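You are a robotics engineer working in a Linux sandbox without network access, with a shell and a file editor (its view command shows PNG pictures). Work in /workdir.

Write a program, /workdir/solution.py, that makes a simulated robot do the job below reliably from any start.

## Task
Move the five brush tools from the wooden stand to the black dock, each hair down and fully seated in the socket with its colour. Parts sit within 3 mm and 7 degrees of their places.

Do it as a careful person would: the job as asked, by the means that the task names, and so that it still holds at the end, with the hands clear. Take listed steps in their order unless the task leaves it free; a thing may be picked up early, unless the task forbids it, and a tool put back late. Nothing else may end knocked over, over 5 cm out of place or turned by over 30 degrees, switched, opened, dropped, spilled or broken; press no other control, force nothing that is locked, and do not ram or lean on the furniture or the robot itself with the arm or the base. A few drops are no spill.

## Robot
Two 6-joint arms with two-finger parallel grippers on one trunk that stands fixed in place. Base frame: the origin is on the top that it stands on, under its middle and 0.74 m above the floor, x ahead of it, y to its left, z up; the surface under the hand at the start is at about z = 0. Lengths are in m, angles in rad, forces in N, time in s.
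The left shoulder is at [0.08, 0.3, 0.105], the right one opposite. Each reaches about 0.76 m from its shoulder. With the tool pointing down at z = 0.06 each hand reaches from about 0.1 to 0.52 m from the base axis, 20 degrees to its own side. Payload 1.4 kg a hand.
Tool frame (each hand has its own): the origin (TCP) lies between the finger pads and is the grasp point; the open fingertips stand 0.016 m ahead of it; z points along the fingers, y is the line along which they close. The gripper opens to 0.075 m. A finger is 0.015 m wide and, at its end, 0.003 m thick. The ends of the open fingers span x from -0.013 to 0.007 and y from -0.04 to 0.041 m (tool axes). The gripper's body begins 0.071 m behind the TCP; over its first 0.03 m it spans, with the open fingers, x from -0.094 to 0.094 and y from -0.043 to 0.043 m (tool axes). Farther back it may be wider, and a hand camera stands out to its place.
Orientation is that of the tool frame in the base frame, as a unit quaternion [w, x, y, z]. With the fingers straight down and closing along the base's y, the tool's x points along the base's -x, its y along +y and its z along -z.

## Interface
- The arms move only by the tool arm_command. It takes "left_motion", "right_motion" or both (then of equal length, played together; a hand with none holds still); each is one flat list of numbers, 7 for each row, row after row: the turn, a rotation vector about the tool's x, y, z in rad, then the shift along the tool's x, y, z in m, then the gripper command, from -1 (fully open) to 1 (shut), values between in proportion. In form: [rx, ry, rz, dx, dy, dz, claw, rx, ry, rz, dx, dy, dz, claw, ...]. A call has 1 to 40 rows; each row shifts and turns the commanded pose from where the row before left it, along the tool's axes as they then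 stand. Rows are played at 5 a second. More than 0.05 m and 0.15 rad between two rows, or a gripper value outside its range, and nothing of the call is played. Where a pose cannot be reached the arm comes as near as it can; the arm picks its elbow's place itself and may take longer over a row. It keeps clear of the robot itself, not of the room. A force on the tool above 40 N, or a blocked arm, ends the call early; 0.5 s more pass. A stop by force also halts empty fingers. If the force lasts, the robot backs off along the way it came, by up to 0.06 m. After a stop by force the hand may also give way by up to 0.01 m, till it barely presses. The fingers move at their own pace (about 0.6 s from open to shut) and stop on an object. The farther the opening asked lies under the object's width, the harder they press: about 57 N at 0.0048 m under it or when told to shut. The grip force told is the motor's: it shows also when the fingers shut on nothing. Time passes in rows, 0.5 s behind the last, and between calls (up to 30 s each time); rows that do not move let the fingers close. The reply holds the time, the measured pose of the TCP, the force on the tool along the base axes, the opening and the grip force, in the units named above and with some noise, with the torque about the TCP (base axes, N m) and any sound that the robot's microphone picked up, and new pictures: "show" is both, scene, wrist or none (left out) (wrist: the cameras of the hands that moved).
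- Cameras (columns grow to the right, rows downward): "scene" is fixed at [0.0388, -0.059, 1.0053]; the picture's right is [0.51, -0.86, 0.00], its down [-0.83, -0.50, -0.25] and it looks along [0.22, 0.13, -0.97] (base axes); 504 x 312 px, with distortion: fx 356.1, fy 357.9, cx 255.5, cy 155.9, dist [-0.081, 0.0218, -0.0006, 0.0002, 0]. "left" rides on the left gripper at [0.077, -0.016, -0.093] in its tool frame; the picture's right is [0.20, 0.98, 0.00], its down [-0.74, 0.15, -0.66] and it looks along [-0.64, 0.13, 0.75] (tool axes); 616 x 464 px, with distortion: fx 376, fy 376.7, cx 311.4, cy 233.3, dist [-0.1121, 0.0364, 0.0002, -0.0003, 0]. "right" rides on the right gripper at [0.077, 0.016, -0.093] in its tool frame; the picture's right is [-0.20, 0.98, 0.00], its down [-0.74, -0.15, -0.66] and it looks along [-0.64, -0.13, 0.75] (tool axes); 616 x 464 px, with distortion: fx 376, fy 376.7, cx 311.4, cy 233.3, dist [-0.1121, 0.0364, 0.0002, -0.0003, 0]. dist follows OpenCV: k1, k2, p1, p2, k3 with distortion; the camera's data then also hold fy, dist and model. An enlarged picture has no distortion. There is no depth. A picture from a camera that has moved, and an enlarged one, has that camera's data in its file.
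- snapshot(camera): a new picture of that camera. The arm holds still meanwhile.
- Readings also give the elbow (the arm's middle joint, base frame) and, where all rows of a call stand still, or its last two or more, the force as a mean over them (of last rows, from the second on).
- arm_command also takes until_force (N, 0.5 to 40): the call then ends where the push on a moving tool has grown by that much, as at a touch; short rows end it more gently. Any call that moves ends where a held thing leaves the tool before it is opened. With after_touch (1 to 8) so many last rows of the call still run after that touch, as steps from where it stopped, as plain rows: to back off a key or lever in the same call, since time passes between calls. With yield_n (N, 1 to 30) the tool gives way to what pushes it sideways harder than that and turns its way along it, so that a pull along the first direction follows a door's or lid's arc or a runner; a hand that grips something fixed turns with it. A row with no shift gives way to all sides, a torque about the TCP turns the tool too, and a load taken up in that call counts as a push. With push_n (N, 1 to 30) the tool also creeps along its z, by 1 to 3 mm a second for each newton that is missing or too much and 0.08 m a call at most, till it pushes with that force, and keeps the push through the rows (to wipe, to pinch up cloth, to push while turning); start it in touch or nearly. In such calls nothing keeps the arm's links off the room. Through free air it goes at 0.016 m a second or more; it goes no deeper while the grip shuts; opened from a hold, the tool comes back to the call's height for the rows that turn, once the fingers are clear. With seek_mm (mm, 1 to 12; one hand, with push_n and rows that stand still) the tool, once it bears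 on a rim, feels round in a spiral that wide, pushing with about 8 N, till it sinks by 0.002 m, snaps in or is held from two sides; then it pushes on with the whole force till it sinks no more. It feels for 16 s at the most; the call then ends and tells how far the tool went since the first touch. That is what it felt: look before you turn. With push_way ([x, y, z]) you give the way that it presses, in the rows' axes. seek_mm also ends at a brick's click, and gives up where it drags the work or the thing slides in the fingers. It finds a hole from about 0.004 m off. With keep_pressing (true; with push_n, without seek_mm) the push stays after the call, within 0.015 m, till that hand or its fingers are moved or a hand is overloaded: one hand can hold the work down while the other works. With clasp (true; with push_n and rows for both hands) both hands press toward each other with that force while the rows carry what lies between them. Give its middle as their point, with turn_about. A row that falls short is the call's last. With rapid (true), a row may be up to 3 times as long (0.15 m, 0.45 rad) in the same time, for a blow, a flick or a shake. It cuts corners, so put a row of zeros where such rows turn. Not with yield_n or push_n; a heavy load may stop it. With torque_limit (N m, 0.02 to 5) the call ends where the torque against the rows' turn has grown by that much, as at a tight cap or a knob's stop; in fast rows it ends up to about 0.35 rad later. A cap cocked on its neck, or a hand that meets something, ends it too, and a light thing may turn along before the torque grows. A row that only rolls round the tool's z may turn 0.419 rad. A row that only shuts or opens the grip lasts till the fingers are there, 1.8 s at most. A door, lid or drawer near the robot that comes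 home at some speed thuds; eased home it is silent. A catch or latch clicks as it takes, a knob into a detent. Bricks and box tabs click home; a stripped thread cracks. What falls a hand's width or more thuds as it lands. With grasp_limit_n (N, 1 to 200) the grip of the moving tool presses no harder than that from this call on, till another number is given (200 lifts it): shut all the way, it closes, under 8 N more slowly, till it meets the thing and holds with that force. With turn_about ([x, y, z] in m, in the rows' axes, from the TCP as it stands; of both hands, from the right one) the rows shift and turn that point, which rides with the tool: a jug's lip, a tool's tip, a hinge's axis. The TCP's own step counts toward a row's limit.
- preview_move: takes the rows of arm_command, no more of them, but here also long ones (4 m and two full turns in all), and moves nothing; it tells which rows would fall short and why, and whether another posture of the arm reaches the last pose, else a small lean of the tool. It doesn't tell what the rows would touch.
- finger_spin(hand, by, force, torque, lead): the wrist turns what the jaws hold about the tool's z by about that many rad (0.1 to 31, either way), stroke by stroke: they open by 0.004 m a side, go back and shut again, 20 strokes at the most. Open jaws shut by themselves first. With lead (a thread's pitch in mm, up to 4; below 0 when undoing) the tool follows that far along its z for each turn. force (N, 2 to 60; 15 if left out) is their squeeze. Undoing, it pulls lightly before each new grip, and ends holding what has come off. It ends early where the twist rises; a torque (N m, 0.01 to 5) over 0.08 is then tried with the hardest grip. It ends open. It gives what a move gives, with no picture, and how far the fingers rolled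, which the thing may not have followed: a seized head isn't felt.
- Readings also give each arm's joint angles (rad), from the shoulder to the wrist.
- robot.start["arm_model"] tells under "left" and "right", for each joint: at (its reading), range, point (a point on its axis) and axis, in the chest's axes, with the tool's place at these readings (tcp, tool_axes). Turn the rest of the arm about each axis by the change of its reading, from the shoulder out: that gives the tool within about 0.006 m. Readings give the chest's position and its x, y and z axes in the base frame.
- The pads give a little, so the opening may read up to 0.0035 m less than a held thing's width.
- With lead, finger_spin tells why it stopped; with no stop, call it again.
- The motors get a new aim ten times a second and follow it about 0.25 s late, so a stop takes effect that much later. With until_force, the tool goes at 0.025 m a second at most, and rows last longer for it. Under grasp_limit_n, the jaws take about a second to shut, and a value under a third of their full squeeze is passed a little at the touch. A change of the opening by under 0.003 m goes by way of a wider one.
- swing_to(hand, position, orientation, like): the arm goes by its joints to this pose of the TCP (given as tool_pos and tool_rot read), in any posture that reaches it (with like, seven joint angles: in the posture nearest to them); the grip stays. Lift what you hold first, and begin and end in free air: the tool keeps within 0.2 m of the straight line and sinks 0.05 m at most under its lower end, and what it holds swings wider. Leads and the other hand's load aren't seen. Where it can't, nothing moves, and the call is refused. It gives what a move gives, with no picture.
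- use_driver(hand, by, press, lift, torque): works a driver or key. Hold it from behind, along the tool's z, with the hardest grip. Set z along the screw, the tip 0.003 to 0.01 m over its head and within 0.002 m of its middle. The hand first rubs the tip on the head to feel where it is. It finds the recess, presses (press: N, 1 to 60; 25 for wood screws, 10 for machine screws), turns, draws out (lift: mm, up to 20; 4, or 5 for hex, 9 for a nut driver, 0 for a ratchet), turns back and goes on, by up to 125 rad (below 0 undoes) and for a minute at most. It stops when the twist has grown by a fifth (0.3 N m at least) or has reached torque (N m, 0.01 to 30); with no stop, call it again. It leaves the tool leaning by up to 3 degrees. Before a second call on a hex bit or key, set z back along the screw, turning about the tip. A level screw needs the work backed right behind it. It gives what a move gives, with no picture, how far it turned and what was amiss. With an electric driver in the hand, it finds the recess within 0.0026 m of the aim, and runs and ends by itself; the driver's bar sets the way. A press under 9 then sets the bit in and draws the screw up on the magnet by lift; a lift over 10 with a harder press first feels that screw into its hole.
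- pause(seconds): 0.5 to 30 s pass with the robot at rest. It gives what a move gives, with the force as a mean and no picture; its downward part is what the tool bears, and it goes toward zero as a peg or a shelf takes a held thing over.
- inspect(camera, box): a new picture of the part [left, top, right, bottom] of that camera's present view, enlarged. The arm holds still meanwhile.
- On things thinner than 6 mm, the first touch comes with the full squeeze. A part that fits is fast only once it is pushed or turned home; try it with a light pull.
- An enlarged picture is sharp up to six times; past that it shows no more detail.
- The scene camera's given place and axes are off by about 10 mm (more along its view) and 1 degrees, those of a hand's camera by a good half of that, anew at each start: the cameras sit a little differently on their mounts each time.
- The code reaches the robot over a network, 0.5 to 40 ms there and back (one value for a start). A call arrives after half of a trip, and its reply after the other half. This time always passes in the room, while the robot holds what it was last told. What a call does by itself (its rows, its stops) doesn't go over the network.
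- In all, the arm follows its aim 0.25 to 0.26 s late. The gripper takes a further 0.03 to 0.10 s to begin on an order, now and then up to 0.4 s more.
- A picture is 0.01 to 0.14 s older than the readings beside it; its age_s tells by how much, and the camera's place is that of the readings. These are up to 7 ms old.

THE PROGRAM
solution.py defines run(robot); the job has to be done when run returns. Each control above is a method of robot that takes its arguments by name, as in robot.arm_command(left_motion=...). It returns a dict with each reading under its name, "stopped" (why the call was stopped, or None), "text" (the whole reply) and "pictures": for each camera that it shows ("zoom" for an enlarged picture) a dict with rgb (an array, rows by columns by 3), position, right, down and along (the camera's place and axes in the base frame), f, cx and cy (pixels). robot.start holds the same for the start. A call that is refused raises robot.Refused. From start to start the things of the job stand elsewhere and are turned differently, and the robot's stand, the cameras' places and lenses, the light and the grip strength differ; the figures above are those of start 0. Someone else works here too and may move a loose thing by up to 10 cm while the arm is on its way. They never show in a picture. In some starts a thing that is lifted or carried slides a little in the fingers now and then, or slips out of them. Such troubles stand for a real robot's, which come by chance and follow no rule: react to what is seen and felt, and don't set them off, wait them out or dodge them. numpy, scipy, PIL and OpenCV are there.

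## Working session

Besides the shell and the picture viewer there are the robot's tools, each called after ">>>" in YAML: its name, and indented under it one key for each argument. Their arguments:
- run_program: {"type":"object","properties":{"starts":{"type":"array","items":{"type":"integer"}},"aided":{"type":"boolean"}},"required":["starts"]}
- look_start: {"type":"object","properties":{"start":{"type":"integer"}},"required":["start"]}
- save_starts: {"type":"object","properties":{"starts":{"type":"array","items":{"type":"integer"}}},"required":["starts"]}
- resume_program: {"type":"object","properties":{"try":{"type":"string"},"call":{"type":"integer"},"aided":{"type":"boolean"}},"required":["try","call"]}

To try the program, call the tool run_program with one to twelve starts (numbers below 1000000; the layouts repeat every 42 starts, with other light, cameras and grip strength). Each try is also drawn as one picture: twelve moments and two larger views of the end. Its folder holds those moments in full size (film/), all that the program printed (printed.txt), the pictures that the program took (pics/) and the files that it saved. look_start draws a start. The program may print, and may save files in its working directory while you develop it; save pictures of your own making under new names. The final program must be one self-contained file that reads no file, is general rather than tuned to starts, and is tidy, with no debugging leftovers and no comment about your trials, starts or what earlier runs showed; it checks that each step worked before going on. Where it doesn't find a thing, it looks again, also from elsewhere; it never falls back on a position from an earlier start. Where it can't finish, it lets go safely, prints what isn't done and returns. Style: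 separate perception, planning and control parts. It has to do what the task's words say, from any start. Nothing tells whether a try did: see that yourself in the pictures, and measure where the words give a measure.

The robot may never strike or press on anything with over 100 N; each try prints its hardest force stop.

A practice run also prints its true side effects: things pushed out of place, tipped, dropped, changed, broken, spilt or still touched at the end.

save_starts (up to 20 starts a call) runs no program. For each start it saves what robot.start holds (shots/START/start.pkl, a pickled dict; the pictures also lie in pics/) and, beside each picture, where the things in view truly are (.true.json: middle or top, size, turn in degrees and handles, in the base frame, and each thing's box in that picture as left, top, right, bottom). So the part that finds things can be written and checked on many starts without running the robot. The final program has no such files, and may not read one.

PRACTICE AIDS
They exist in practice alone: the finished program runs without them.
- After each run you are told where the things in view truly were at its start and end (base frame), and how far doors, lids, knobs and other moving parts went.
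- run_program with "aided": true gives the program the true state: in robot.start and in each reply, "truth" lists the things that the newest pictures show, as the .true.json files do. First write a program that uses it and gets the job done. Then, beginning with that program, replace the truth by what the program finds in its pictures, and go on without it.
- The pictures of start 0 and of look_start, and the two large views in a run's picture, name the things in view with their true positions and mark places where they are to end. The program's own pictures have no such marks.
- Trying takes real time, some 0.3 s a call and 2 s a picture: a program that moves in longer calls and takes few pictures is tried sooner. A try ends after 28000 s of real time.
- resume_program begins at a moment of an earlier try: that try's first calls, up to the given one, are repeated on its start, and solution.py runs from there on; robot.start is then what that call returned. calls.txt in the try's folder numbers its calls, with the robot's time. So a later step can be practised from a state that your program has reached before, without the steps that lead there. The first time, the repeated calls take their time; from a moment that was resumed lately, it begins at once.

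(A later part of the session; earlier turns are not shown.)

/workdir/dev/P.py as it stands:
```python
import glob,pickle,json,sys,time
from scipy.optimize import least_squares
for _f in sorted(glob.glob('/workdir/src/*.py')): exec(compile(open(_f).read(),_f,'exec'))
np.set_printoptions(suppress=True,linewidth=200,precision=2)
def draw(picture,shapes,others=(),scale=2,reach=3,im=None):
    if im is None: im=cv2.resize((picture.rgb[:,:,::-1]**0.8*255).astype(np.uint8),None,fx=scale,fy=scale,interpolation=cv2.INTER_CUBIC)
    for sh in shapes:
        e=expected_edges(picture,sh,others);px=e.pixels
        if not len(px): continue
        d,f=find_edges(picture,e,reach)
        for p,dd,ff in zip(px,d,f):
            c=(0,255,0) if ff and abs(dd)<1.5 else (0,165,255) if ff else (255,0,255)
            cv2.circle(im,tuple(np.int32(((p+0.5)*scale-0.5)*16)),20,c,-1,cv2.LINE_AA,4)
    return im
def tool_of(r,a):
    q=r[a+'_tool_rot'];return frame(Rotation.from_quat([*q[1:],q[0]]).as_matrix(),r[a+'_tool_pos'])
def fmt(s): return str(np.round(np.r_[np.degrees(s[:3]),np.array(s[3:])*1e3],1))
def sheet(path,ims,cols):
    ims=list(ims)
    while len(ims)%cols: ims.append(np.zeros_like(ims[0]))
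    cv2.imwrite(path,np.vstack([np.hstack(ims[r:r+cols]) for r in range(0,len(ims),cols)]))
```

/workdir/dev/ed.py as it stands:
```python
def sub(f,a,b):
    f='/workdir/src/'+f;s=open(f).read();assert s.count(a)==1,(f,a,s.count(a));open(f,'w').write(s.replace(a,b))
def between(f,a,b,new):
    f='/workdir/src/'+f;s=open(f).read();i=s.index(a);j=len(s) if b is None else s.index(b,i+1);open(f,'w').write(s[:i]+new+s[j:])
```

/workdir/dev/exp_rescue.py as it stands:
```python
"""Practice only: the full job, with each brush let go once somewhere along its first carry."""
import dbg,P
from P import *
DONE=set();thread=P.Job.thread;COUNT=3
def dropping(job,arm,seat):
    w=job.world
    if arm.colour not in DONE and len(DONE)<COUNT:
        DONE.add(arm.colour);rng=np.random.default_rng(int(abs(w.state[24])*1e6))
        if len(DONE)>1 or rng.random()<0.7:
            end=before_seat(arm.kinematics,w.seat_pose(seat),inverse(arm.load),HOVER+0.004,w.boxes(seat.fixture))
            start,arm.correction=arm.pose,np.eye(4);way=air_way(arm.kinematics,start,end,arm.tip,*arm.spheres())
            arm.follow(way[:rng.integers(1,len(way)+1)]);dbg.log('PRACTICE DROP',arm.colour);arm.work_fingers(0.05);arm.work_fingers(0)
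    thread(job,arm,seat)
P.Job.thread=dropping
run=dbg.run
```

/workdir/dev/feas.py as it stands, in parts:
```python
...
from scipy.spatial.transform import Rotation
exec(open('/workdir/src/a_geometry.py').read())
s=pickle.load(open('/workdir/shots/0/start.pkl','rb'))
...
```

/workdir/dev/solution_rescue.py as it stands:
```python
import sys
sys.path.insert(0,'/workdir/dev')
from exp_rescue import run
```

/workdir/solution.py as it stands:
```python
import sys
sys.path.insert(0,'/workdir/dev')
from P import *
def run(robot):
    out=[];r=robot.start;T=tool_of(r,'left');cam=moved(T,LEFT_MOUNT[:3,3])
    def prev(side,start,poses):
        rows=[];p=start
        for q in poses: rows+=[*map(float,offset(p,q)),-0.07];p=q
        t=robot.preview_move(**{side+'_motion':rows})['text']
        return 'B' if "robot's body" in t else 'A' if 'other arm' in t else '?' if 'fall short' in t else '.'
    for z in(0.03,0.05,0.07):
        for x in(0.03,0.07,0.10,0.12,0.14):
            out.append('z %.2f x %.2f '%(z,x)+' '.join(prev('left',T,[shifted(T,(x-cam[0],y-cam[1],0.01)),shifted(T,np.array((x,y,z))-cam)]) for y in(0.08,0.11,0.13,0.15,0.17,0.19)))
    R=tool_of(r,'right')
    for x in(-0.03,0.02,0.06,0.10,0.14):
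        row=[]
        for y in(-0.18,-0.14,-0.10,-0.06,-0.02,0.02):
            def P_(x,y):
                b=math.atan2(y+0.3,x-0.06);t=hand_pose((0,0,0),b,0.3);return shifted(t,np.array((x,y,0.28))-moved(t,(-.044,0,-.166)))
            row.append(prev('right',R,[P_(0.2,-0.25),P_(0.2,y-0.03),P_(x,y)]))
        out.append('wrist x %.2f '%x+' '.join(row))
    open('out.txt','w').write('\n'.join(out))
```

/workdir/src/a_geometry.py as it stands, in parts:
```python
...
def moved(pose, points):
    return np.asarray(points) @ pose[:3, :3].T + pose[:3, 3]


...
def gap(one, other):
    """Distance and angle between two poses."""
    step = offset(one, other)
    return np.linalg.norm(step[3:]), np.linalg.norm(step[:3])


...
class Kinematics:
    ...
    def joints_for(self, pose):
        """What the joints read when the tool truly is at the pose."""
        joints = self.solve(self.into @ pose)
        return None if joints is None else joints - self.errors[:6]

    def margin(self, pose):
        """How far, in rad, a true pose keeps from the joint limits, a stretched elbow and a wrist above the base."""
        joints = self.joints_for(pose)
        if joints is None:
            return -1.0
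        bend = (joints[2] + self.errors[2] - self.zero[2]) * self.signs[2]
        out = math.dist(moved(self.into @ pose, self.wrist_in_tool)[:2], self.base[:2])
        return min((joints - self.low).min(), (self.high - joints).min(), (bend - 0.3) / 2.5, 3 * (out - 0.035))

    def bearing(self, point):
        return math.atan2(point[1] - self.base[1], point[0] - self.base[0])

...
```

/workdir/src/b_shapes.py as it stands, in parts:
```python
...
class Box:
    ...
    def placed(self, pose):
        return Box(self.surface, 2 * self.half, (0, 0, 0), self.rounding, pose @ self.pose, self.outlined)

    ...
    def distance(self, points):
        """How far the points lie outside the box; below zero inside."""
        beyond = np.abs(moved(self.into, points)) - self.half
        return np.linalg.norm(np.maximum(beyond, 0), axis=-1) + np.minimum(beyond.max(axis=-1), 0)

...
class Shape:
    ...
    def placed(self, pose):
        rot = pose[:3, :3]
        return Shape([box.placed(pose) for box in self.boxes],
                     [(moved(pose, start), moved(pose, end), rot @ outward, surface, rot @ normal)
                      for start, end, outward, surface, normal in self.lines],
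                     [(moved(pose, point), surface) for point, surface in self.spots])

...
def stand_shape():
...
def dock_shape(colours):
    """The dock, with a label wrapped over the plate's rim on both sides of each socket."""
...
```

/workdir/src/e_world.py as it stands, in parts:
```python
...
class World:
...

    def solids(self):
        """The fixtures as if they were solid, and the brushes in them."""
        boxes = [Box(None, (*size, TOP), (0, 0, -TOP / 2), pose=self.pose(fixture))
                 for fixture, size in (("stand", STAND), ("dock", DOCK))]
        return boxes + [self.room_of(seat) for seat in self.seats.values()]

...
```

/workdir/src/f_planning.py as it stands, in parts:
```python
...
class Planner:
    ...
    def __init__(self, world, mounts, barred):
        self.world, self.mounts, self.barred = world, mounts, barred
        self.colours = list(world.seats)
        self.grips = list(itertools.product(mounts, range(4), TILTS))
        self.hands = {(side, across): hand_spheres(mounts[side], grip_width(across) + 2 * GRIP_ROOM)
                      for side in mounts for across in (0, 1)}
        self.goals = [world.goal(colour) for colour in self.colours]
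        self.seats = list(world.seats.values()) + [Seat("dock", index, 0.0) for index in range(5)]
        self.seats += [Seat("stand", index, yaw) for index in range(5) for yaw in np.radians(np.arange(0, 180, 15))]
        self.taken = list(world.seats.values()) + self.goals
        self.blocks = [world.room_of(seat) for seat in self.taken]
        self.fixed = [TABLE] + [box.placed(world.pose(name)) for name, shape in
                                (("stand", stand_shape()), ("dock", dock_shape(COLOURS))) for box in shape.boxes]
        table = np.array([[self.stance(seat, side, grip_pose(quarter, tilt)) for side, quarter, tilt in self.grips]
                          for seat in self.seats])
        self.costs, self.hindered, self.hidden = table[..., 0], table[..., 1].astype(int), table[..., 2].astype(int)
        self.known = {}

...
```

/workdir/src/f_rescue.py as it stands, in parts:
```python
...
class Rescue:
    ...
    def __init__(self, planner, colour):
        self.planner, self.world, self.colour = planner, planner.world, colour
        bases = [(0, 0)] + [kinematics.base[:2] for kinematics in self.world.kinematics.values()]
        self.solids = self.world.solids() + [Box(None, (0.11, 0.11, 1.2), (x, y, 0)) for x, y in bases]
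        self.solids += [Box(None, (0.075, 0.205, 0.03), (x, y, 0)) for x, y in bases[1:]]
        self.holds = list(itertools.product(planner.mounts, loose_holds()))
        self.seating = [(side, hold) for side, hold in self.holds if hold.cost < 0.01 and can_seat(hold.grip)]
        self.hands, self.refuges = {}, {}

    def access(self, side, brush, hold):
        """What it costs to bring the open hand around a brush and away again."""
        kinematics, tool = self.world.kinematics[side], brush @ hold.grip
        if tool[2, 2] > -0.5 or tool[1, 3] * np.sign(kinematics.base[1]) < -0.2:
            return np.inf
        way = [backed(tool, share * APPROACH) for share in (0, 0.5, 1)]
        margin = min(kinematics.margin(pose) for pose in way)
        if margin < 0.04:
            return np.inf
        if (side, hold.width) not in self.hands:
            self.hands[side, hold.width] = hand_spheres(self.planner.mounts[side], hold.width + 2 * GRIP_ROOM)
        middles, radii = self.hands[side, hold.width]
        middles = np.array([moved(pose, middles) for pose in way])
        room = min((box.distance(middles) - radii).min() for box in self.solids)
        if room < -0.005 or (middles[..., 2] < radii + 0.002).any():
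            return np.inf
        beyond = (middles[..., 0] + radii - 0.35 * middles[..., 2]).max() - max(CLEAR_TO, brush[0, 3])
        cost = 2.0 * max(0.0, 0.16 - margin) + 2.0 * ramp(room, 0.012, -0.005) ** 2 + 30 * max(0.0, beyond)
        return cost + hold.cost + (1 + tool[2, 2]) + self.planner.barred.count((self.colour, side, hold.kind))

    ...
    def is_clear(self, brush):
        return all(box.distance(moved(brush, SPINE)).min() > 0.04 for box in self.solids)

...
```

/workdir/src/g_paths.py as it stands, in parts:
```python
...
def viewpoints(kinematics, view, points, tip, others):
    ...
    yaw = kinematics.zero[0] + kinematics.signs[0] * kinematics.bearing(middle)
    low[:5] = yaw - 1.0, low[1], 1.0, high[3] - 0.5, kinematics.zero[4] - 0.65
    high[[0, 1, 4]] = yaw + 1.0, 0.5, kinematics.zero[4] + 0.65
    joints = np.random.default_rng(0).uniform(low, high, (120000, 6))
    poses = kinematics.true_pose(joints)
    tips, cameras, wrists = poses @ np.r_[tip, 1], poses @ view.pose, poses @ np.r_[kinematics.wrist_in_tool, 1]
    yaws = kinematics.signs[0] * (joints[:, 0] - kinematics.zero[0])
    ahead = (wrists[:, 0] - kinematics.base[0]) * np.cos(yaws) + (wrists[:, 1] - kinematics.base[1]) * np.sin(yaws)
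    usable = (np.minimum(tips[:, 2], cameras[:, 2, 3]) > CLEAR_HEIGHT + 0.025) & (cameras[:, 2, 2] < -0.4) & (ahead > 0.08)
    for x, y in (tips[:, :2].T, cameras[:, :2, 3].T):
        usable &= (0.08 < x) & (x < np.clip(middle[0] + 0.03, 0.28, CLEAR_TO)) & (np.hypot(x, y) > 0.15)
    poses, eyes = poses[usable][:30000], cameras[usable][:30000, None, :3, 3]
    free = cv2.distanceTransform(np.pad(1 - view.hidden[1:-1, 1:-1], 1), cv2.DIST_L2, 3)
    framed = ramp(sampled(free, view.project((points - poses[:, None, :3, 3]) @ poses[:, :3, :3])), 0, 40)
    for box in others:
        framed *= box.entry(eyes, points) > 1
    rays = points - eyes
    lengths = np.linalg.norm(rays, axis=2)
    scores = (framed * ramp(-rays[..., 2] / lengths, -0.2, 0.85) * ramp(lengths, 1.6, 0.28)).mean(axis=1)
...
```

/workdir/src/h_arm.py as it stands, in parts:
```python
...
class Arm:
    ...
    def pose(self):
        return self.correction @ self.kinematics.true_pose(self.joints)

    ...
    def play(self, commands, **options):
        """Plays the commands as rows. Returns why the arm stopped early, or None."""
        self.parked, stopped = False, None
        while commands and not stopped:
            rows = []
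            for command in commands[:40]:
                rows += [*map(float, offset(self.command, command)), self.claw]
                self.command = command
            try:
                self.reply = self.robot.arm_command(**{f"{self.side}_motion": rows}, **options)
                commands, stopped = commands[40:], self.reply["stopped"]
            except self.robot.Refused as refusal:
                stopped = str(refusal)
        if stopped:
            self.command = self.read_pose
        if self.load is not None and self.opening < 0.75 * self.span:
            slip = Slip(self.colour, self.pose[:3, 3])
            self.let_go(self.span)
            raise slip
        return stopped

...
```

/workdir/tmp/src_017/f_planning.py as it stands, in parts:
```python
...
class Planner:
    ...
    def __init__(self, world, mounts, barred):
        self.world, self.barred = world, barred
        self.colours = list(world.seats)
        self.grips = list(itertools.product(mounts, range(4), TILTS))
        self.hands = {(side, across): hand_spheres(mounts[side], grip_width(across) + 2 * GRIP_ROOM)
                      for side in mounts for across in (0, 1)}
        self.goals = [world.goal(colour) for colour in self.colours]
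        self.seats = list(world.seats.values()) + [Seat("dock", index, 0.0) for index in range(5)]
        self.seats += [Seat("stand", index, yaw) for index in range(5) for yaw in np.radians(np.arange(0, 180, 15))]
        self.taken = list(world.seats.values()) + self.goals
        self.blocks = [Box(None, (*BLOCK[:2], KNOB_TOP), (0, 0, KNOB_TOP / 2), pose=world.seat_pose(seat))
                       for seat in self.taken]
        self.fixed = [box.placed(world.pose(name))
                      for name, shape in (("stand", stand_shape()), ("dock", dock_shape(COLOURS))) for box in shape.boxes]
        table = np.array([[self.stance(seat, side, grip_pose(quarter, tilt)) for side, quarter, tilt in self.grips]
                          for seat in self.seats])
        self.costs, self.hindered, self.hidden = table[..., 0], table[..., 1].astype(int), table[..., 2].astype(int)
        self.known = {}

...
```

```bash
cd /workdir/dev; python - <<'EOF'
from ed import *
between('a_geometry.py','    def margin(self, pose):','    def bearing','''    def wrist_room(self, x, y):
        """How far a wrist at this place keeps from its own base, the robot's pole and the line between them."""
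        return np.minimum(np.minimum(np.hypot(x - self.base[0], y - self.base[1]) - 0.035, np.hypot(x, y) - 0.085), x - 0.05)

    def margin(self, pose):
        """How far, in rad, a true pose keeps from the joint limits, a stretched elbow and a cramped wrist."""
        joints = self.joints_for(pose)
        if joints is None:
            return -1.0
        bend = (joints[2] + self.errors[2] - self.zero[2]) * self.signs[2]
        room = self.wrist_room(*moved(pose, self.wrist_in_tool)[:2])
        return min((joints - self.low).min(), (self.high - joints).min(), (bend - 0.3) / 2.5, 3 * room)

''')
sub('g_paths.py','''& (cameras[:, 2, 2] < -0.4) & (ahead > 0.08)
''','''& (cameras[:, 2, 2] < -0.4)
    usable &= (ahead > 0.08) & (kinematics.wrist_room(*wrists[:, :2].T) > 0.04)
''')
sub('e_world.py','''    def solids(self):''','''    def robot_boxes(self):
        """The robot's pole, and its arms' feet and shoulders."""
        boxes = [Box(None, (0.1, 0.1, 1.2), (0, 0, 0))]
        for x, y, _ in (kinematics.base for kinematics in self.kinematics.values()):
            boxes += [Box(None, (0.1, 0.1, 0.4), (x, y, 0)), Box(None, (0.095, 0.235, 0.11), (x, y, 0))]
        return boxes

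    def solids(self):''')
sub('f_planning.py','''        self.fixed = [TABLE] + [box.placed(world.pose(name)) for name, shape in
                                (("stand", stand_shape()), ("dock", dock_shape(COLOURS))) for box in shape.boxes]
''','''        self.fixed = [box.placed(world.pose(name))
                      for name, shape in (("stand", stand_shape()), ("dock", dock_shape(COLOURS))) for box in shape.boxes]
        self.fixed += [TABLE, *world.robot_boxes()]
''')
between('f_rescue.py','        bases = [(0, 0)]','        self.holds =','''        self.solids, self.robot = self.world.solids(), self.world.robot_boxes()
''')
sub('f_rescue.py','''        if room < -0.005 or (middles[..., 2] < radii + 0.002).any():''','''        if room < -0.005 or any((box.distance(middles) < radii + 0.002).any() for box in (TABLE, *self.robot)):''')
sub('f_rescue.py','.min() > 0.04 for box in self.solids)','.min() > 0.04 for box in self.solids + self.robot)')
sub('h_arm.py','''                commands, stopped = commands[40:], self.reply["stopped"]
''','''                commands, stopped = commands[40:], self.reply["stopped"]
                if not stopped and np.greater(gap(self.command, self.read_pose), (0.025, 0.15)).any():
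                    stopped = "the arm cannot go that way"
''')
EOF
export OMP_NUM_THREADS=1 OPENBLAS_NUM_THREADS=1; cp ../tmp/pt.txt ../tmp/pt0.txt;  (python plantest.py 0 21 & python plantest.py 21 42; wait) > ../tmp/pt.txt; grep -c OK ../tmp/pt.txt; diff <(cut -d' ' -f1-10 ../tmp/pt0.txt | sed 's/leaf.*//' | sort -n) <(cut -d' ' -f1-10 ../tmp/pt.txt | sed 's/leaf.*//' | sort -n) | grep '^[<>]';  python rescuetest.py 0 200 > ../tmp/rt.txt; grep -v True ../tmp/rt.txt; grep -o "deep t[567]0 c[0-9.]* >[a-z]*" ../tmp/rt.txt | awk '{print $2,$4}' | sort | uniq -c
```

```text
42
< 8 OK 5 yR20| rL20| gR20| wR20- bR20| 
> 8 OK 5 yR20| rL20| gR20| wR20- bR20- 
< 15 OK 6 wL20->d0 yL20| gR20- wR20| rL20| bR20| 
> 15 OK 6 wR35|>d0 yL20| gR20- wR20| rL20| bR20| 
< 26 OK 5 yR25- rR20- wR15| gR20| bR20| 
> 26 OK 5 yR25- rR20- wR15| gR20| bR20- 
41 False (0.15,-0.28) gap 0.094 NONE leaf 9.000 2+0s
49 False (0.11,-0.03) gap 0.099 NONE leaf 9.000 2+0s
53 False (0.18,-0.24) gap 0.030 NONE leaf 9.000 1+0s
58 False (0.13,-0.18) gap 0.095 NONE leaf 9.000 1+0s
170 False (0.59,0.21) gap 0.072 NONE leaf 9.000 1+0s
195 200
     61 t50 >dock
     69 t50 >stand
     20 t60 >dock
      6 t60 >stand
     16 t70 >dock
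     23 t70 >stand
```

```bash
cd /workdir; cp dev/solution_rescue.py solution.py; cat > dev/story.sh <<'EOF'
#!/bin/bash
# short story of the rescues in runs
for d in "$@"; do echo "== $d"; grep -E "\] (TAKE |CLEAR|REFUGE|SETBACK|PRACTICE|STOPPED|LOOK_AT|Traceback|MOVE)|spot" $d/dbg.txt | sed -E "s/Seat\(fixture=//; s/, yaw=.*//; s/np.float64//; s/the force on the tool changed by as much as was asked/force/; s/; the commanded pose.*//; s/stopped in //; s/PRACTICE //; s/ brush has slipped.*//; s/\[([0-9]+) [0-9]+\]/\1/; s/'axis'.*//; s/([0-9]\.[0-9]{2})[0-9]{3,}/\1/g; s/'//g" | awk '/LOOK_AT/{n++;next} /spot/{next} /SETBACK in play : the [a-z]*$/{next} /SETBACK in follow : row/{next} {if(n)printf "(%d looks) ",n; n=0; printf "%s | ",$0} END{print ""}'; done
EOF
chmod +x dev/story.sh
```

```text
(no output)
```

>>> run_program:
  starts: [11,20,27,5,18,33]
  aided: true

```text
start 11: the program ran to its end; ended at 604 s after 292 calls; force stops 0; side effects: none; picture: runs/024_start11/film.png
truly, at the start (base frame, m): yellow brush tool middle [0.273, 0.201, 0.071], turned -45.0 degrees; blue brush tool middle [0.23, 0.079, 0.071], turned -130.0 degrees; red brush tool middle [0.286, 0.128, 0.071], turned 0.0 degrees; white brush tool middle [0.216, 0.153, 0.071], turned -100.0 degrees; green brush tool middle [0.3, 0.054, 0.071], turned -20.0 degrees; leaflet middle [0.584, -0.23, 0.133], turned -89.0 degrees; drying stand middle [0.255, 0.122, 0.041], turned -80.0 degrees
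truly, at the end (base frame, m): yellow brush tool middle [0.275, -0.182, 0.071], turned -91.0 degrees; blue brush tool middle [0.275, -0.298, 0.071], turned 90.0 degrees; red brush tool middle [0.275, -0.124, 0.071], turned -89.0 degrees; white brush tool middle [0.275, -0.356, 0.071], turned 91.0 degrees; green brush tool middle [0.275, -0.24, 0.071], turned -90.0 degrees; drying stand middle [0.255, 0.122, 0.041], turned -80.0 degrees
Trying again: the yellow brush has slipped out of the fingers
Trying again: the red brush has slipped out of the fingers
Trying again: the white brush has slipped out of the fingers
All five brushes are seated in their sockets.
real 667 s setbacks 3

start 20: the program ran to its end; ended at 717 s after 344 calls; force stops 0; side effects: none; picture: runs/024_start20/film.png
truly, at the start (base frame, m): yellow brush tool middle [0.369, 0.222, 0.071], turned -37.0 degrees; blue brush tool middle [0.342, 0.096, 0.071], turned -122.0 degrees; red brush tool middle [0.392, 0.151, 0.071], turned 8.0 degrees; white brush tool middle [0.319, 0.167, 0.071], turned -92.0 degrees; green brush tool middle [0.414, 0.079, 0.071], turned -12.0 degrees; drying stand middle [0.361, 0.141, 0.041], turned -72.0 degrees; leaflet middle [0.613, -0.084, 0.133], turned -85.0 degrees
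truly, at the end (base frame, m): yellow brush tool middle [0.325, -0.132, 0.071], turned -91.0 degrees; blue brush tool middle [0.325, -0.248, 0.071], turned -90.0 degrees; red brush tool middle [0.325, -0.074, 0.071], turned 90.0 degrees; white brush tool middle [0.325, -0.306, 0.071], turned -90.0 degrees; green brush tool middle [0.325, -0.19, 0.071], turned -90.0 degrees; drying stand middle [0.362, 0.142, 0.041], turned -72.0 degrees
Trying again: the red brush has slipped out of the fingers
Trying again: the red brush is not in the fingers
Trying again: the arm cannot go that way
Trying again: the arm cannot go that way
Trying again: the arm cannot go that way
Trying again: the arm cannot go that way
Trying again: the white brush is not where it was
Trying again: the red brush does not go in
Trying again: the green brush has slipped out of the fingers
All five brushes are seated in their sockets.
real 791 s setbacks 11

start 27: the program ran to its end; ended at 446 s after 230 calls; force stops 0; side effects: none; picture: runs/024_start27/film.png
truly, at the start (base frame, m): yellow brush tool middle [0.365, 0.209, 0.071], turned -26.0 degrees; blue brush tool middle [0.364, 0.08, 0.071], turned -111.0 degrees; red brush tool middle [0.402, 0.144, 0.071], turned 19.0 degrees; white brush tool middle [0.328, 0.145, 0.071], turned -81.0 degrees; green brush tool middle [0.438, 0.078, 0.071], turned -1.0 degrees; drying stand middle [0.374, 0.128, 0.041], turned -61.0 degrees; leaflet middle [0.658, -0.08, 0.133], turned -85.0 degrees
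truly, at the end (base frame, m): yellow brush tool middle [0.325, -0.132, 0.071], turned 91.0 degrees; blue brush tool middle [0.325, -0.248, 0.071], turned -90.0 degrees; red brush tool middle [0.325, -0.074, 0.071], turned -90.0 degrees; white brush tool middle [0.325, -0.306, 0.071], turned -90.0 degrees; green brush tool middle [0.325, -0.19, 0.071], turned -90.0 degrees; drying stand middle [0.374, 0.128, 0.041], turned -61.0 degrees
Trying again: the yellow brush has slipped out of the fingers
Trying again: the red brush has slipped out of the fingers
All five brushes are seated in their sockets.
real 509 s setbacks 2

start 5: the program ran to its end; ended at 2101 s after 723 calls; force stops 0; side effects: none; picture: runs/024_start5/film.png
truly, at the start (base frame, m): yellow brush tool middle [0.274, 0.139, 0.071], turned -64.0 degrees; blue brush tool middle [0.192, 0.039, 0.071], turned -149.0 degrees; red brush tool middle [0.261, 0.065, 0.071], turned -19.0 degrees; white brush tool middle [0.204, 0.113, 0.071], turned -119.0 degrees; green brush tool middle [0.249, -0.009, 0.071], turned -39.0 degrees; leaflet middle [0.528, -0.055, 0.133], turned -86.0 degrees; drying stand middle [0.23, 0.07, 0.041], turned -99.0 degrees
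truly, at the end (base frame, m): yellow brush tool middle [0.325, -0.232, 0.071], turned 91.0 degrees; blue brush tool middle [0.325, -0.348, 0.071], turned 90.0 degrees; red brush tool middle [0.187, -0.402, 0.014], turned 78.0 degrees; white brush tool middle [0.325, -0.406, 0.071], turned 90.0 degrees; green brush tool middle [0.115, -0.231, 0.046], turned -131.0 degrees; drying stand middle [0.23, 0.07, 0.041], turned -99.0 degrees
Trying again: the yellow brush has slipped out of the fingers
Trying again: the yellow brush does not lie where it seemed to
Trying again: the yellow brush does not lie where it seemed to
Trying again: the red brush has slipped out of the fingers
Trying again: the red brush has slipped out of the fingers
Trying again: the red brush is not in the fingers
Trying again: the red brush is not in the fingers
Trying again: the red brush is not in the fingers
Trying again: the green brush has slipped out of the fingers
Trying again: the red brush is not in the fingers
Trying again: the red brush is not in the fingers
Trying again: stopped in row 2 (right hand): the force on the tool changed by as much as was asked; the commanded pose now lies on the row's line, as far along as the tool got
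Trying again: stopped in row 2 (right hand): the force on the tool changed by as much as was asked; the commanded pose now lies on the row's line, as far along as the tool got
Trying again: stopped in row 2 (right hand): the force on the tool changed by as much as was asked; the commanded pose now lies on the row's line, as far along as the tool got
Not in the dock: red, green
real 1720 s setbacks 14

start 18: the program ran to its end; ended at 1258 s after 476 calls; force stops 0; side effects: none; picture: runs/024_start18/film.png
truly, at the start (base frame, m): yellow brush tool middle [0.302, 0.123, 0.071], turned -73.0 degrees; blue brush tool middle [0.207, 0.036, 0.071], turned -158.0 degrees; red brush tool middle [0.279, 0.052, 0.071], turned -28.0 degrees; white brush tool middle [0.23, 0.107, 0.071], turned -128.0 degrees; green brush tool middle [0.256, -0.02, 0.071], turned -48.0 degrees; leaflet middle [0.597, -0.26, 0.133], turned -88.0 degrees; drying stand middle [0.249, 0.062, 0.041], turned -108.0 degrees
truly, at the end (base frame, m): yellow brush tool middle [0.325, -0.232, 0.071], turned -90.0 degrees; blue brush tool middle [0.207, 0.035, 0.071], turned -158.0 degrees; red brush tool middle [0.178, -0.417, 0.014], turned -176.0 degrees; white brush tool middle [-0.038, -0.151, 0.014], turned 108.0 degrees; green brush tool middle [0.216, -0.385, 0.018], turned 96.0 degrees; drying stand middle [0.249, 0.061, 0.041], turned -108.0 degrees; leaflet middle [0.597, -0.26, 0.133], turned -88.0 degrees
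Trying again: the yellow brush has slipped out of the fingers
Trying again: the yellow brush does not lie where it seemed to
Trying again: the yellow brush does not lie where it seemed to
Trying again: the yellow brush does not lie where it seemed to
Trying again: the red brush has slipped out of the fingers
Trying again: stopped in row 2 (right hand): the force on the tool changed by as much as was asked; the commanded pose now lies on the row's line, as far along as the tool got
Trying again: the arm cannot go that way
Trying again: the red brush has slipped out of the fingers
Trying again: the green brush has slipped out of the fingers
Trying again: the arm cannot go that way
Trying again: stopped in row 2 (right hand): the arm was blocked (forearm on something outside); the commanded pose is now the measured one
Trying again: the green brush has slipped out of the fingers
Trying again: the white brush has slipped out of the fingers
encv/modules/imgproc/src/imgwarp.cpp:1703: error: (-215:Assertion failed) !_map1.empty() in function 'remap'


real 1228 s setbacks 14

start 33: the program ran to its end; ended at 1751 s after 640 calls; force stops 0; side effects: green tool is still touched; picture: runs/024_start33/film.png
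truly, at the start (base frame, m): blue brush tool middle [0.164, 0.015, 0.071], turned -179.0 degrees; red brush tool middle [0.238, 0.005, 0.071], turned -49.0 degrees; white brush tool middle [0.211, 0.074, 0.071], turned -149.0 degrees; green brush tool middle [0.191, -0.054, 0.071], turned -69.0 degrees; leaflet middle [0.648, -0.229, 0.133], turned -106.0 degrees; drying stand middle [0.213, 0.025, 0.041], turned -129.0 degrees
truly, at the end (base frame, m): yellow brush tool middle [0.325, -0.182, 0.071], turned -90.0 degrees; blue brush tool middle [0.325, -0.298, 0.071], turned 90.0 degrees; red brush tool middle [0.219, -0.4, 0.014], turned 1.0 degrees; white brush tool middle [0.325, -0.356, 0.071], turned 91.0 degrees; green brush tool middle [0.101, -0.194, 0.043], turned -57.0 degrees
Trying again: the red brush has slipped out of the fingers
Trying again: the red brush does not lie where it seemed to
Trying again: the red brush does not lie where it seemed to
Trying again: the red brush does not lie where it seemed to
Trying again: the stand is not where it was
Trying again: the green brush has slipped out of the fingers
Trying again: the green brush does not lie where it seemed to
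Trying again: the green brush does not lie where it seemed to
Trying again: the green brush does not lie where it seemed to
Trying again: the green brush does not lie where it seemed to
Trying again: the green brush does not lie where it seemed to
Trying again: the green brush does not lie where it seemed to
Trying again: the green brush does not lie where it seemed to
Trying again: the green brush does not lie where it seemed to
Trying again: the green brush does not lie where it seemed to
Trying again: the green brush does not lie where it seemed to
Not in the dock: red, green
real 1721 s setbacks 16
```

```bash
cd /workdir; dev/story.sh runs/024*
```

```text
== runs/024_start11
(4 looks) 10 MOVE (yellow, left, 0, 35, dock, 1) | 23 DROP yellow | (7 looks) 44 TAKE left (deep, -10, w 0.028 cost 0.11) | 55 REFUGE (1.05, stand, index=0 | 69 MOVE (red, left, 0, 25, dock, 0) | 79 DROP red | (3 looks) 91 MOVE (red, right, 1, 25, dock, 0) | 113 MOVE (white, right, 0, 25, dock, 4) | 124 DROP white | (7 looks) 146 TAKE left (deep, -90, w 0.036 cost 1.62) | 154 REFUGE (inf, None) | 154 CLEARING ([0.29, 0.326, 0.014],  | 157 STOPPED row 6 (left hand): force | (3 looks) 167 TAKE left (deep, 50, w 0.036 cost 0.23) | 177 REFUGE (1.20, stand, index=3 | 191 MOVE (white, right, 1, 25, dock, 4) | 215 STOPPED row 4 (right hand): force | 219 STOPPED row 4 (right hand): force | 229 MOVE (yellow, right, 0, 40, dock, 1) | 249 MOVE (green, right, 1, 20, dock, 2) | 269 MOVE (blue, right, 1, 25, dock, 3) | 289 MOVE None | (1 looks) 291 MOVE None | 
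== runs/024_start18
(4 looks) 10 MOVE (yellow, right, 0, 30, dock, 1) | 21 DROP yellow | (12 looks) 56 TAKE left (deep, 50, w 0.028 cost 0.48) | 60 SETBACK in sight_loose : the yellow brush does not lie where it seemed to | (5 looks) 74 TAKE left (deep, 50, w 0.028 cost 1.49) | 78 SETBACK in sight_loose : the yellow brush does not lie where it seemed to | (3 looks) 86 TAKE left (deep, 50, w 0.028 cost 2.38) | 92 SETBACK in sight_loose : the yellow brush does not lie where it seemed to | (5 looks) 106 TAKE right (deep, 120, w 0.028 cost 0.46) | 115 REFUGE (inf, None) | 115 CLEARING ([0.22, -0.371, 0.018],  | (3 looks) 127 TAKE right (deep, 70, w 0.028 cost 0.12) | 136 REFUGE (1.56, stand, index=0 | 153 MOVE (red, right, 1, 20, dock, 0) | 163 DROP red | (8 looks) 186 TAKE right (deep, -80, w 0.036 cost 0.02) | 191 STOPPED row 2 (right hand): force | (3 looks) 198 TAKE right (shallow, -80, w 0.036 cost 0.62) | 207 REFUGE (inf, None) | 207 CLEARING ([0.18, -0.389, 0.014],  | (2 looks) 216 TAKE right (deep, 50, w 0.036 cost 1.23) | 217 SETBACK in follow : the arm cannot go that way | (2 looks) 222 TAKE right (shallow, -90, w 0.036 cost 0.60) | 230 STOPPED row 11 (right hand): the held thing left the tool | (6 looks) 249 TAKE right (ferrule, -90, w 0.007 cost 0.70) | 257 REFUGE (inf, None) | 257 CLEARING ([0.18, -0.389, 0.014],  | 262 MOVE (yellow, right, 1, 25, dock, 1) | 283 MOVE (green, right, 0, 20, dock, 2) | 292 DROP green | (10 looks) 320 TAKE right (shallow, 130, w 0.036 cost 2.93) | 328 REFUGE (inf, None) | 328 CLEARING ([0.22, -0.411, 0.018],  | 330 STOPPED row 6 (right hand): force | (2 looks) 337 TAKE right (deep, 50, w 0.028 cost 0.23) | 349 SETBACK in follow : the arm cannot go that way | 350 REFUGE (inf, None) | 350 CLEARING ([0.22, -0.389, 0.018],  | 353 STOPPED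 row 6 (right hand): the arm was blocked (forearm on something outside) | (2 looks) 360 TAKE right (deep, 50, w 0.028 cost 1.23) | 367 STOPPED row 2 (right hand): the arm was blocked (forearm on something outside) | (2 looks) 372 TAKE right (shallow, -90, w 0.028 cost 0.60) | 380 REFUGE (inf, None) | 380 CLEARING ([0.22, -0.389, 0.018],  | 383 STOPPED row 6 (right hand): force | (2 looks) 390 TAKE right (shallow, -90, w 0.028 cost 0.60) | 399 REFUGE (inf, None) | 399 CLEARING ([0.22, -0.389, 0.018],  | 401 STOPPED row 1 (right hand): the held thing left the tool | (5 looks) 415 MOVE (white, right, 0, 20, dock, 4) | 424 STOPPED row 19 (right hand): the held thing left the tool | (23 looks) 476 Traceback (most recent call last): | 
== runs/024_start20
(4 looks) 10 MOVE (yellow, left, 0, 30, dock, 1) | 34 MOVE (red, left, 0, 20, dock, 0) | 44 DROP red | (14 looks) 83 TAKE left (shallow, 90, w 0.042 cost 1.33) | 92 SETBACK in take_hold : the red brush is not in the fingers | (3 looks) 100 TAKE left (deep, 70, w 0.036 cost 0.75) | 108 SETBACK in follow : the arm cannot go that way | 109 SETBACK in follow : the arm cannot go that way | 109 REFUGE (0.86, dock, index=0 | 110 SETBACK in follow : the arm cannot go that way | 111 SETBACK in follow : the arm cannot go that way | 111 REFUGE (1.36, dock, index=0 | 112 SETBACK in follow : the arm cannot go that way | 113 REFUGE (1.56, stand, index=0 | 131 SETBACK in follow : the arm cannot go that way | 132 MOVE (white, right, 1, 60, dock, 4) | 138 SETBACK in sight_block : the white brush is not where it was | (5 looks) 151 TAKE left (deep, 50, w 0.036 cost 1.74) | 161 REFUGE (1.21, stand, index=1 | 175 STOPPED row 5 (left hand): force | 180 STOPPED row 5 (left hand): force | 188 SETBACK in push_home : the red brush does not go in | 189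 REFUGE (1.53, dock, index=0 | 203 MOVE (green, right, 1, 35, dock, 2) | 213 DROP green | (6 looks) 233 TAKE left (deep, 90, w 0.036 cost 0.00) | 241 REFUGE (inf, None) | 241 CLEARING ([0.146, 0.13, 0.014],  | (3 looks) 254 TAKE left (deep, 70, w 0.036 cost 0.06) | 264 REFUGE (0.85, dock, index=2 | 277 MOVE (blue, right, 0, 25, dock, 3) | 299 MOVE (white, left, 0, 20, stand, 4) | 319 MOVE (white, right, 1, 25, dock, 4) | 341 MOVE None | (1 looks) 343 MOVE None | 
== runs/024_start27
(4 looks) 11 MOVE (green, right, 1, 40, dock, 2) | 31 MOVE (yellow, left, 0, 30, dock, 1) | 43 DROP yellow | (7 looks) 63 TAKE left (deep, 50, w 0.036 cost 1.18) | 76 REFUGE (0.50, dock, index=1 | 89 MOVE (red, left, 0, 20, dock, 0) | 101 DROP red | (10 looks) 128 TAKE left (deep, -70, w 0.036 cost 1.23) | 138 REFUGE (inf, None) | 138 CLEARING ([0.146, 0.13, 0.014],  | (2 looks) 149 TAKE left (deep, 50, w 0.036 cost 0.23) | 159 REFUGE (0.50, dock, index=0 | 173 MOVE (white, right, 1, 40, dock, 4) | 202 MOVE (blue, right, 0, 25, dock, 3) | 225 MOVE None | (2 looks) 229 MOVE None | 
== runs/024_start33
(4 looks) 11 MOVE (yellow, right, 0, 20, dock, 1) | 35 MOVE (red, right, 0, 20, dock, 0) | 45 DROP red | (13 looks) 84 TAKE right (deep, 110, w 0.028 cost 0.28) | 86 SETBACK in sight_loose : the red brush does not lie where it seemed to | (6 looks) 101 TAKE right (deep, 50, w 0.036 cost 1.83) | 106 SETBACK in sight_loose : the red brush does not lie where it seemed to | (2 looks) 112 TAKE right (deep, 50, w 0.036 cost 2.70) | 118 SETBACK in sight_loose : the red brush does not lie where it seemed to | (7 looks) 136 TAKE right (shallow, -90, w 0.036 cost 0.96) | 147 REFUGE (inf, None) | 147 CLEARING ([0.18, -0.389, 0.014],  | 151 STOPPED row 6 (right hand): force | (3 looks) 160 TAKE right (shallow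, 90, w 0.036 cost 0.60) | 168 REFUGE (inf, None) | 168 CLEARING ([0.22, -0.389, 0.014],  | 175 MOVE (green, right, 0, 20, dock, 2) | 177 SETBACK in sight : the stand is not where it was | (3 looks) 185 MOVE (green, right, 1, 20, dock, 2) | 197 DROP green | (13 looks) 230 TAKE right (deep, 90, w 0.036 cost 0.02) | 235 SETBACK in sight_loose : the green brush does not lie where it seemed to | (4 looks) 244 TAKE right (shallow, 90, w 0.036 cost 0.60) | 248 SETBACK in sight_loose : the green brush does not lie where it seemed to | (4 looks) 257 TAKE right (deep, 90, w 0.036 cost 1.02) | 261 SETBACK in sight_loose : the green brush does not lie where it seemed to | (4 looks) 270 TAKE right (shallow, 90, w 0.036 cost 1.60) | 275 SETBACK in sight_loose : the green brush does not lie where it seemed to | (4 looks) 284 TAKE right (deep, 90, w 0.036 cost 2.03) | 288 SETBACK in sight_loose : the green brush does not lie where it seemed to | 289 MOVE (white, right, 0, 20, dock, 4) | 316 MOVE (blue, right, 1, 20, dock, 3) | 342 MOVE None | (4 looks) 353 MOVE None | (3 looks) 359 TAKE right (shallow, -90, w 0.036 cost 0.60) | 368 REFUGE (inf, None) | 368 CLEARING ([0.18, -0.389, 0.014],  | 374 MOVE None | (4 looks) 386 MOVE None | (2 looks) 390 TAKE right (shallow, -90, w 0.036 cost 0.60) | 401 REFUGE (inf, None) | 401 CLEARING ([0.18, -0.389, 0.014],  | 404 STOPPED row 6 (right hand): force | 407 MOVE None | (4 looks) 418 MOVE None | (3 looks) 424 TAKE right (shallow, -90, w 0.036 cost 0.60) | 433 REFUGE (inf, None) | 433 CLEARING ([0.22, -0.389, 0.014],  | 438 MOVE None | (4 looks) 449 MOVE None | (3 looks) 455 TAKE right (shallow, -90, w 0.036 cost 0.60) | 465 REFUGE (inf, None) | 465 CLEARING ([0.22, -0.389, 0.014],  | 468 STOPPED row 6 (right hand): force | 471 MOVE None | (4 looks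) 482 MOVE None | (3 looks) 488 TAKE right (shallow, -90, w 0.036 cost 0.60) | 498 REFUGE (inf, None) | 498 CLEARING ([0.22, -0.389, 0.014],  | 504 MOVE None | (4 looks) 515 MOVE None | (4 looks) 523 TAKE right (shallow, 90, w 0.036 cost 2.60) | 528 SETBACK in sight_loose : the green brush does not lie where it seemed to | 529 MOVE None | (4 looks) 540 MOVE None | (4 looks) 548 TAKE right (deep, 90, w 0.036 cost 3.06) | 552 SETBACK in sight_loose : the green brush does not lie where it seemed to | 553 MOVE None | (4 looks) 564 MOVE None | (4 looks) 572 TAKE right (shallow, 90, w 0.036 cost 3.60) | 576 SETBACK in sight_loose : the green brush does not lie where it seemed to | 577 MOVE None | (4 looks) 588 MOVE None | (4 looks) 596 TAKE right (deep, 90, w 0.036 cost 4.02) | 601 SETBACK in sight_loose : the green brush does not lie where it seemed to | 602 MOVE None | (4 looks) 613 MOVE None | (4 looks) 621 TAKE right (shallow, 90, w 0.036 cost 4.60) | 626 SETBACK in sight_loose : the green brush does not lie where it seemed to | 627 MOVE None | (4 looks) 639 MOVE None | 
== runs/024_start5
(4 looks) 10 MOVE (yellow, right, 1, 30, dock, 1) | 19 DROP yellow | (12 looks) 54 TAKE right (deep, -80, w 0.028 cost 0.46) | 57 SETBACK in sight_loose : the yellow brush does not lie where it seemed to | (5 looks) 73 TAKE right (shallow, 100, w 0.036 cost 0.73) | 75 SETBACK in sight_loose : the yellow brush does not lie where it seemed to | (7 looks) 92 TAKE left (deep, 100, w 0.036 cost 0.82) | 101 REFUGE (inf, None) | 101 CLEARING ([0.254, 0.33, 0.014],  | (4 looks) 115 TAKE left (deep, 50, w 0.036 cost 0.23) | 124 REFUGE (1.21, stand, index=0 | 137 MOVE (red, right, 1, 20, dock, 0) | 148 DROP red | (6 looks) 167 TAKE right (deep, -80, w 0.036 cost 1.31) | 177 REFUGE (inf, None) | 177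 CLEARING ([0.18, -0.389, 0.018],  | (2 looks) 186 TAKE right (shallow, -80, w 0.028 cost 0.62) | 196 STOPPED row 10 (right hand): the held thing left the tool | (14 looks) 238 TAKE right (shallow, -90, w 0.042 cost 2.19) | 247 SETBACK in take_hold : the red brush is not in the fingers | (3 looks) 254 TAKE right (shallow, -90, w 0.042 cost 3.20) | 263 SETBACK in take_hold : the red brush is not in the fingers | (3 looks) 270 TAKE right (shallow, -90, w 0.042 cost 4.19) | 279 SETBACK in take_hold : the red brush is not in the fingers | 280 MOVE (yellow, right, 0, 25, dock, 1) | 303 MOVE (green, right, 0, 20, dock, 2) | 314 DROP green | (26 looks) 389 TAKE None None | 389 MOVE (white, right, 0, 20, dock, 4) | 412 MOVE (blue, right, 0, 20, dock, 3) | 432 MOVE None | (5 looks) 445 MOVE None | (3 looks) 452 TAKE right (shallow, -80, w 0.042 cost 5.18) | 460 SETBACK in take_hold : the red brush is not in the fingers | 461 MOVE None | (4 looks) 472 MOVE None | (4 looks) 480 TAKE right (shallow, -80, w 0.042 cost 6.17) | 488 SETBACK in take_hold : the red brush is not in the fingers | 489 MOVE None | (4 looks) 500 MOVE None | (3 looks) 506 TAKE right (ferrule, -90, w 0.007 cost 2.60) | 512 STOPPED row 2 (right hand): force | 513 MOVE None | (11 looks) 547 MOVE None | (3 looks) 553 TAKE right (ferrule, -90, w 0.007 cost 3.67) | 560 STOPPED row 2 (right hand): force | 561 MOVE None | (11 looks) 595 MOVE None | (3 looks) 601 TAKE right (ferrule, -90, w 0.007 cost 4.57) | 607 STOPPED row 2 (right hand): force | 608 MOVE None | (11 looks) 642 MOVE None | (30 looks) 722 TAKE None None | 722 MOVE None | 
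```

```bash
cd /workdir; for s in 5 18 33; do grep -B3 "SETBACK in sight_loose" runs/024_start$s/dbg.txt | grep -E "fixture|loose \[" | head -10 | cut -c1-130; done; cd dev; python - <<'EOF'
from P import *
ims=[]
for s,ns in((5,(54,57,73,75)),(18,(56,60,84,86)),(33,(84,86,106,230))):
    for n in ns:
        im=cv2.imread('/workdir/runs/024_start%d/o%03d.jpg'%(s,n))
        if im is None: im=np.zeros((464,616,3),np.uint8)
        cv2.putText(im,'%d:%d'%(s,n),(5,30),0,1,(255,0,255),2);ims.append(cv2.resize(im,(400,301),interpolation=cv2.INTER_AREA))
sheet('/workdir/tmp/v.png',ims,4)
EOF
```

```text
[57 186]   fixture 0.08 3 [ 0.9  0.6 -1.8 -1.9  1.7 -1.5]
[57 186]   loose [0.2756, 0.045, 0.1489] [([0.27, 0.036, 0.134], 0, -66.0)]
[75 262]   fixture 0.30 11 [ 0.3  0.7  2.   3.2  0.3 -1.8]
[75 262]   loose [0.2746, 0.0309, 0.1332] [([0.27, 0.036, 0.134], 0, -66.0)]
[60 160]   fixture 0.39 25 [ 2.9  0.   0.  -1.6  0.9 -0.1]
[60 160]   loose [0.294, 0.1463, 0.1006] [([0.301, 0.149, 0.092], 57, -96.0)]
[78 216]   fixture 0.36 24 [ 1.6 -0.1  0.  -1.4 -0.1  2.3]
[78 216]   loose [0.2919, 0.1484, 0.1006] [([0.301, 0.149, 0.092], 57, -96.0)]
[92 252]   fixture 0.39 27 [ 0.6 -0.1 -0.  -0.8  0.2  1.5]
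[92 252]   loose [0.2932, 0.1489, 0.1011] [([0.301, 0.149, 0.092], 57, -96.0)]
[86 239]   fixture 0.33 17 [ 0.8 -0.  -0.  -1.9 -3.2  3.9]
[86 239]   loose [0.2295, 0.0154, 0.1026] [([0.229, 0.017, 0.088], 54, 33.0)]
[106 308]   fixture 0.36 30 [ 0.   0.1  0.   0.2 -0.8  1.3]
[106 308]   loose [0.2019, 0.0571, 0.0939] [([0.229, 0.017, 0.088], 54, 33.0)]
[118 341]   fixture 0.35 23 [ 0.  -0.3 -0.  -0.1  0.7 -4.6]
[118 341]   loose [0.1985, 0.0621, 0.0979] [([0.229, 0.017, 0.088], 54, 33.0)]
[235 660]   fixture 0.31 30 [ 0.   0.1  0.   0.5  0.2 -2.2]
[235 660]   loose [0.0901, -0.2003, 0.0162] [([0.101, -0.195, 0.044], 142, -56.0)]
[248 695]   fixture 0.33 29 [ 0.   0.1  0.   0.2 -0.5 -2.9]
[248 695]   loose [0.0898, -0.2006, 0.0156] [([0.101, -0.195, 0.044], 142, -56.0)][ WARN:0@0.047] global loadsave.cpp:275 findDecoder imread_('/workdir/runs/024_start18/o084.jpg'): can't open/read file: check file path/integrity
```

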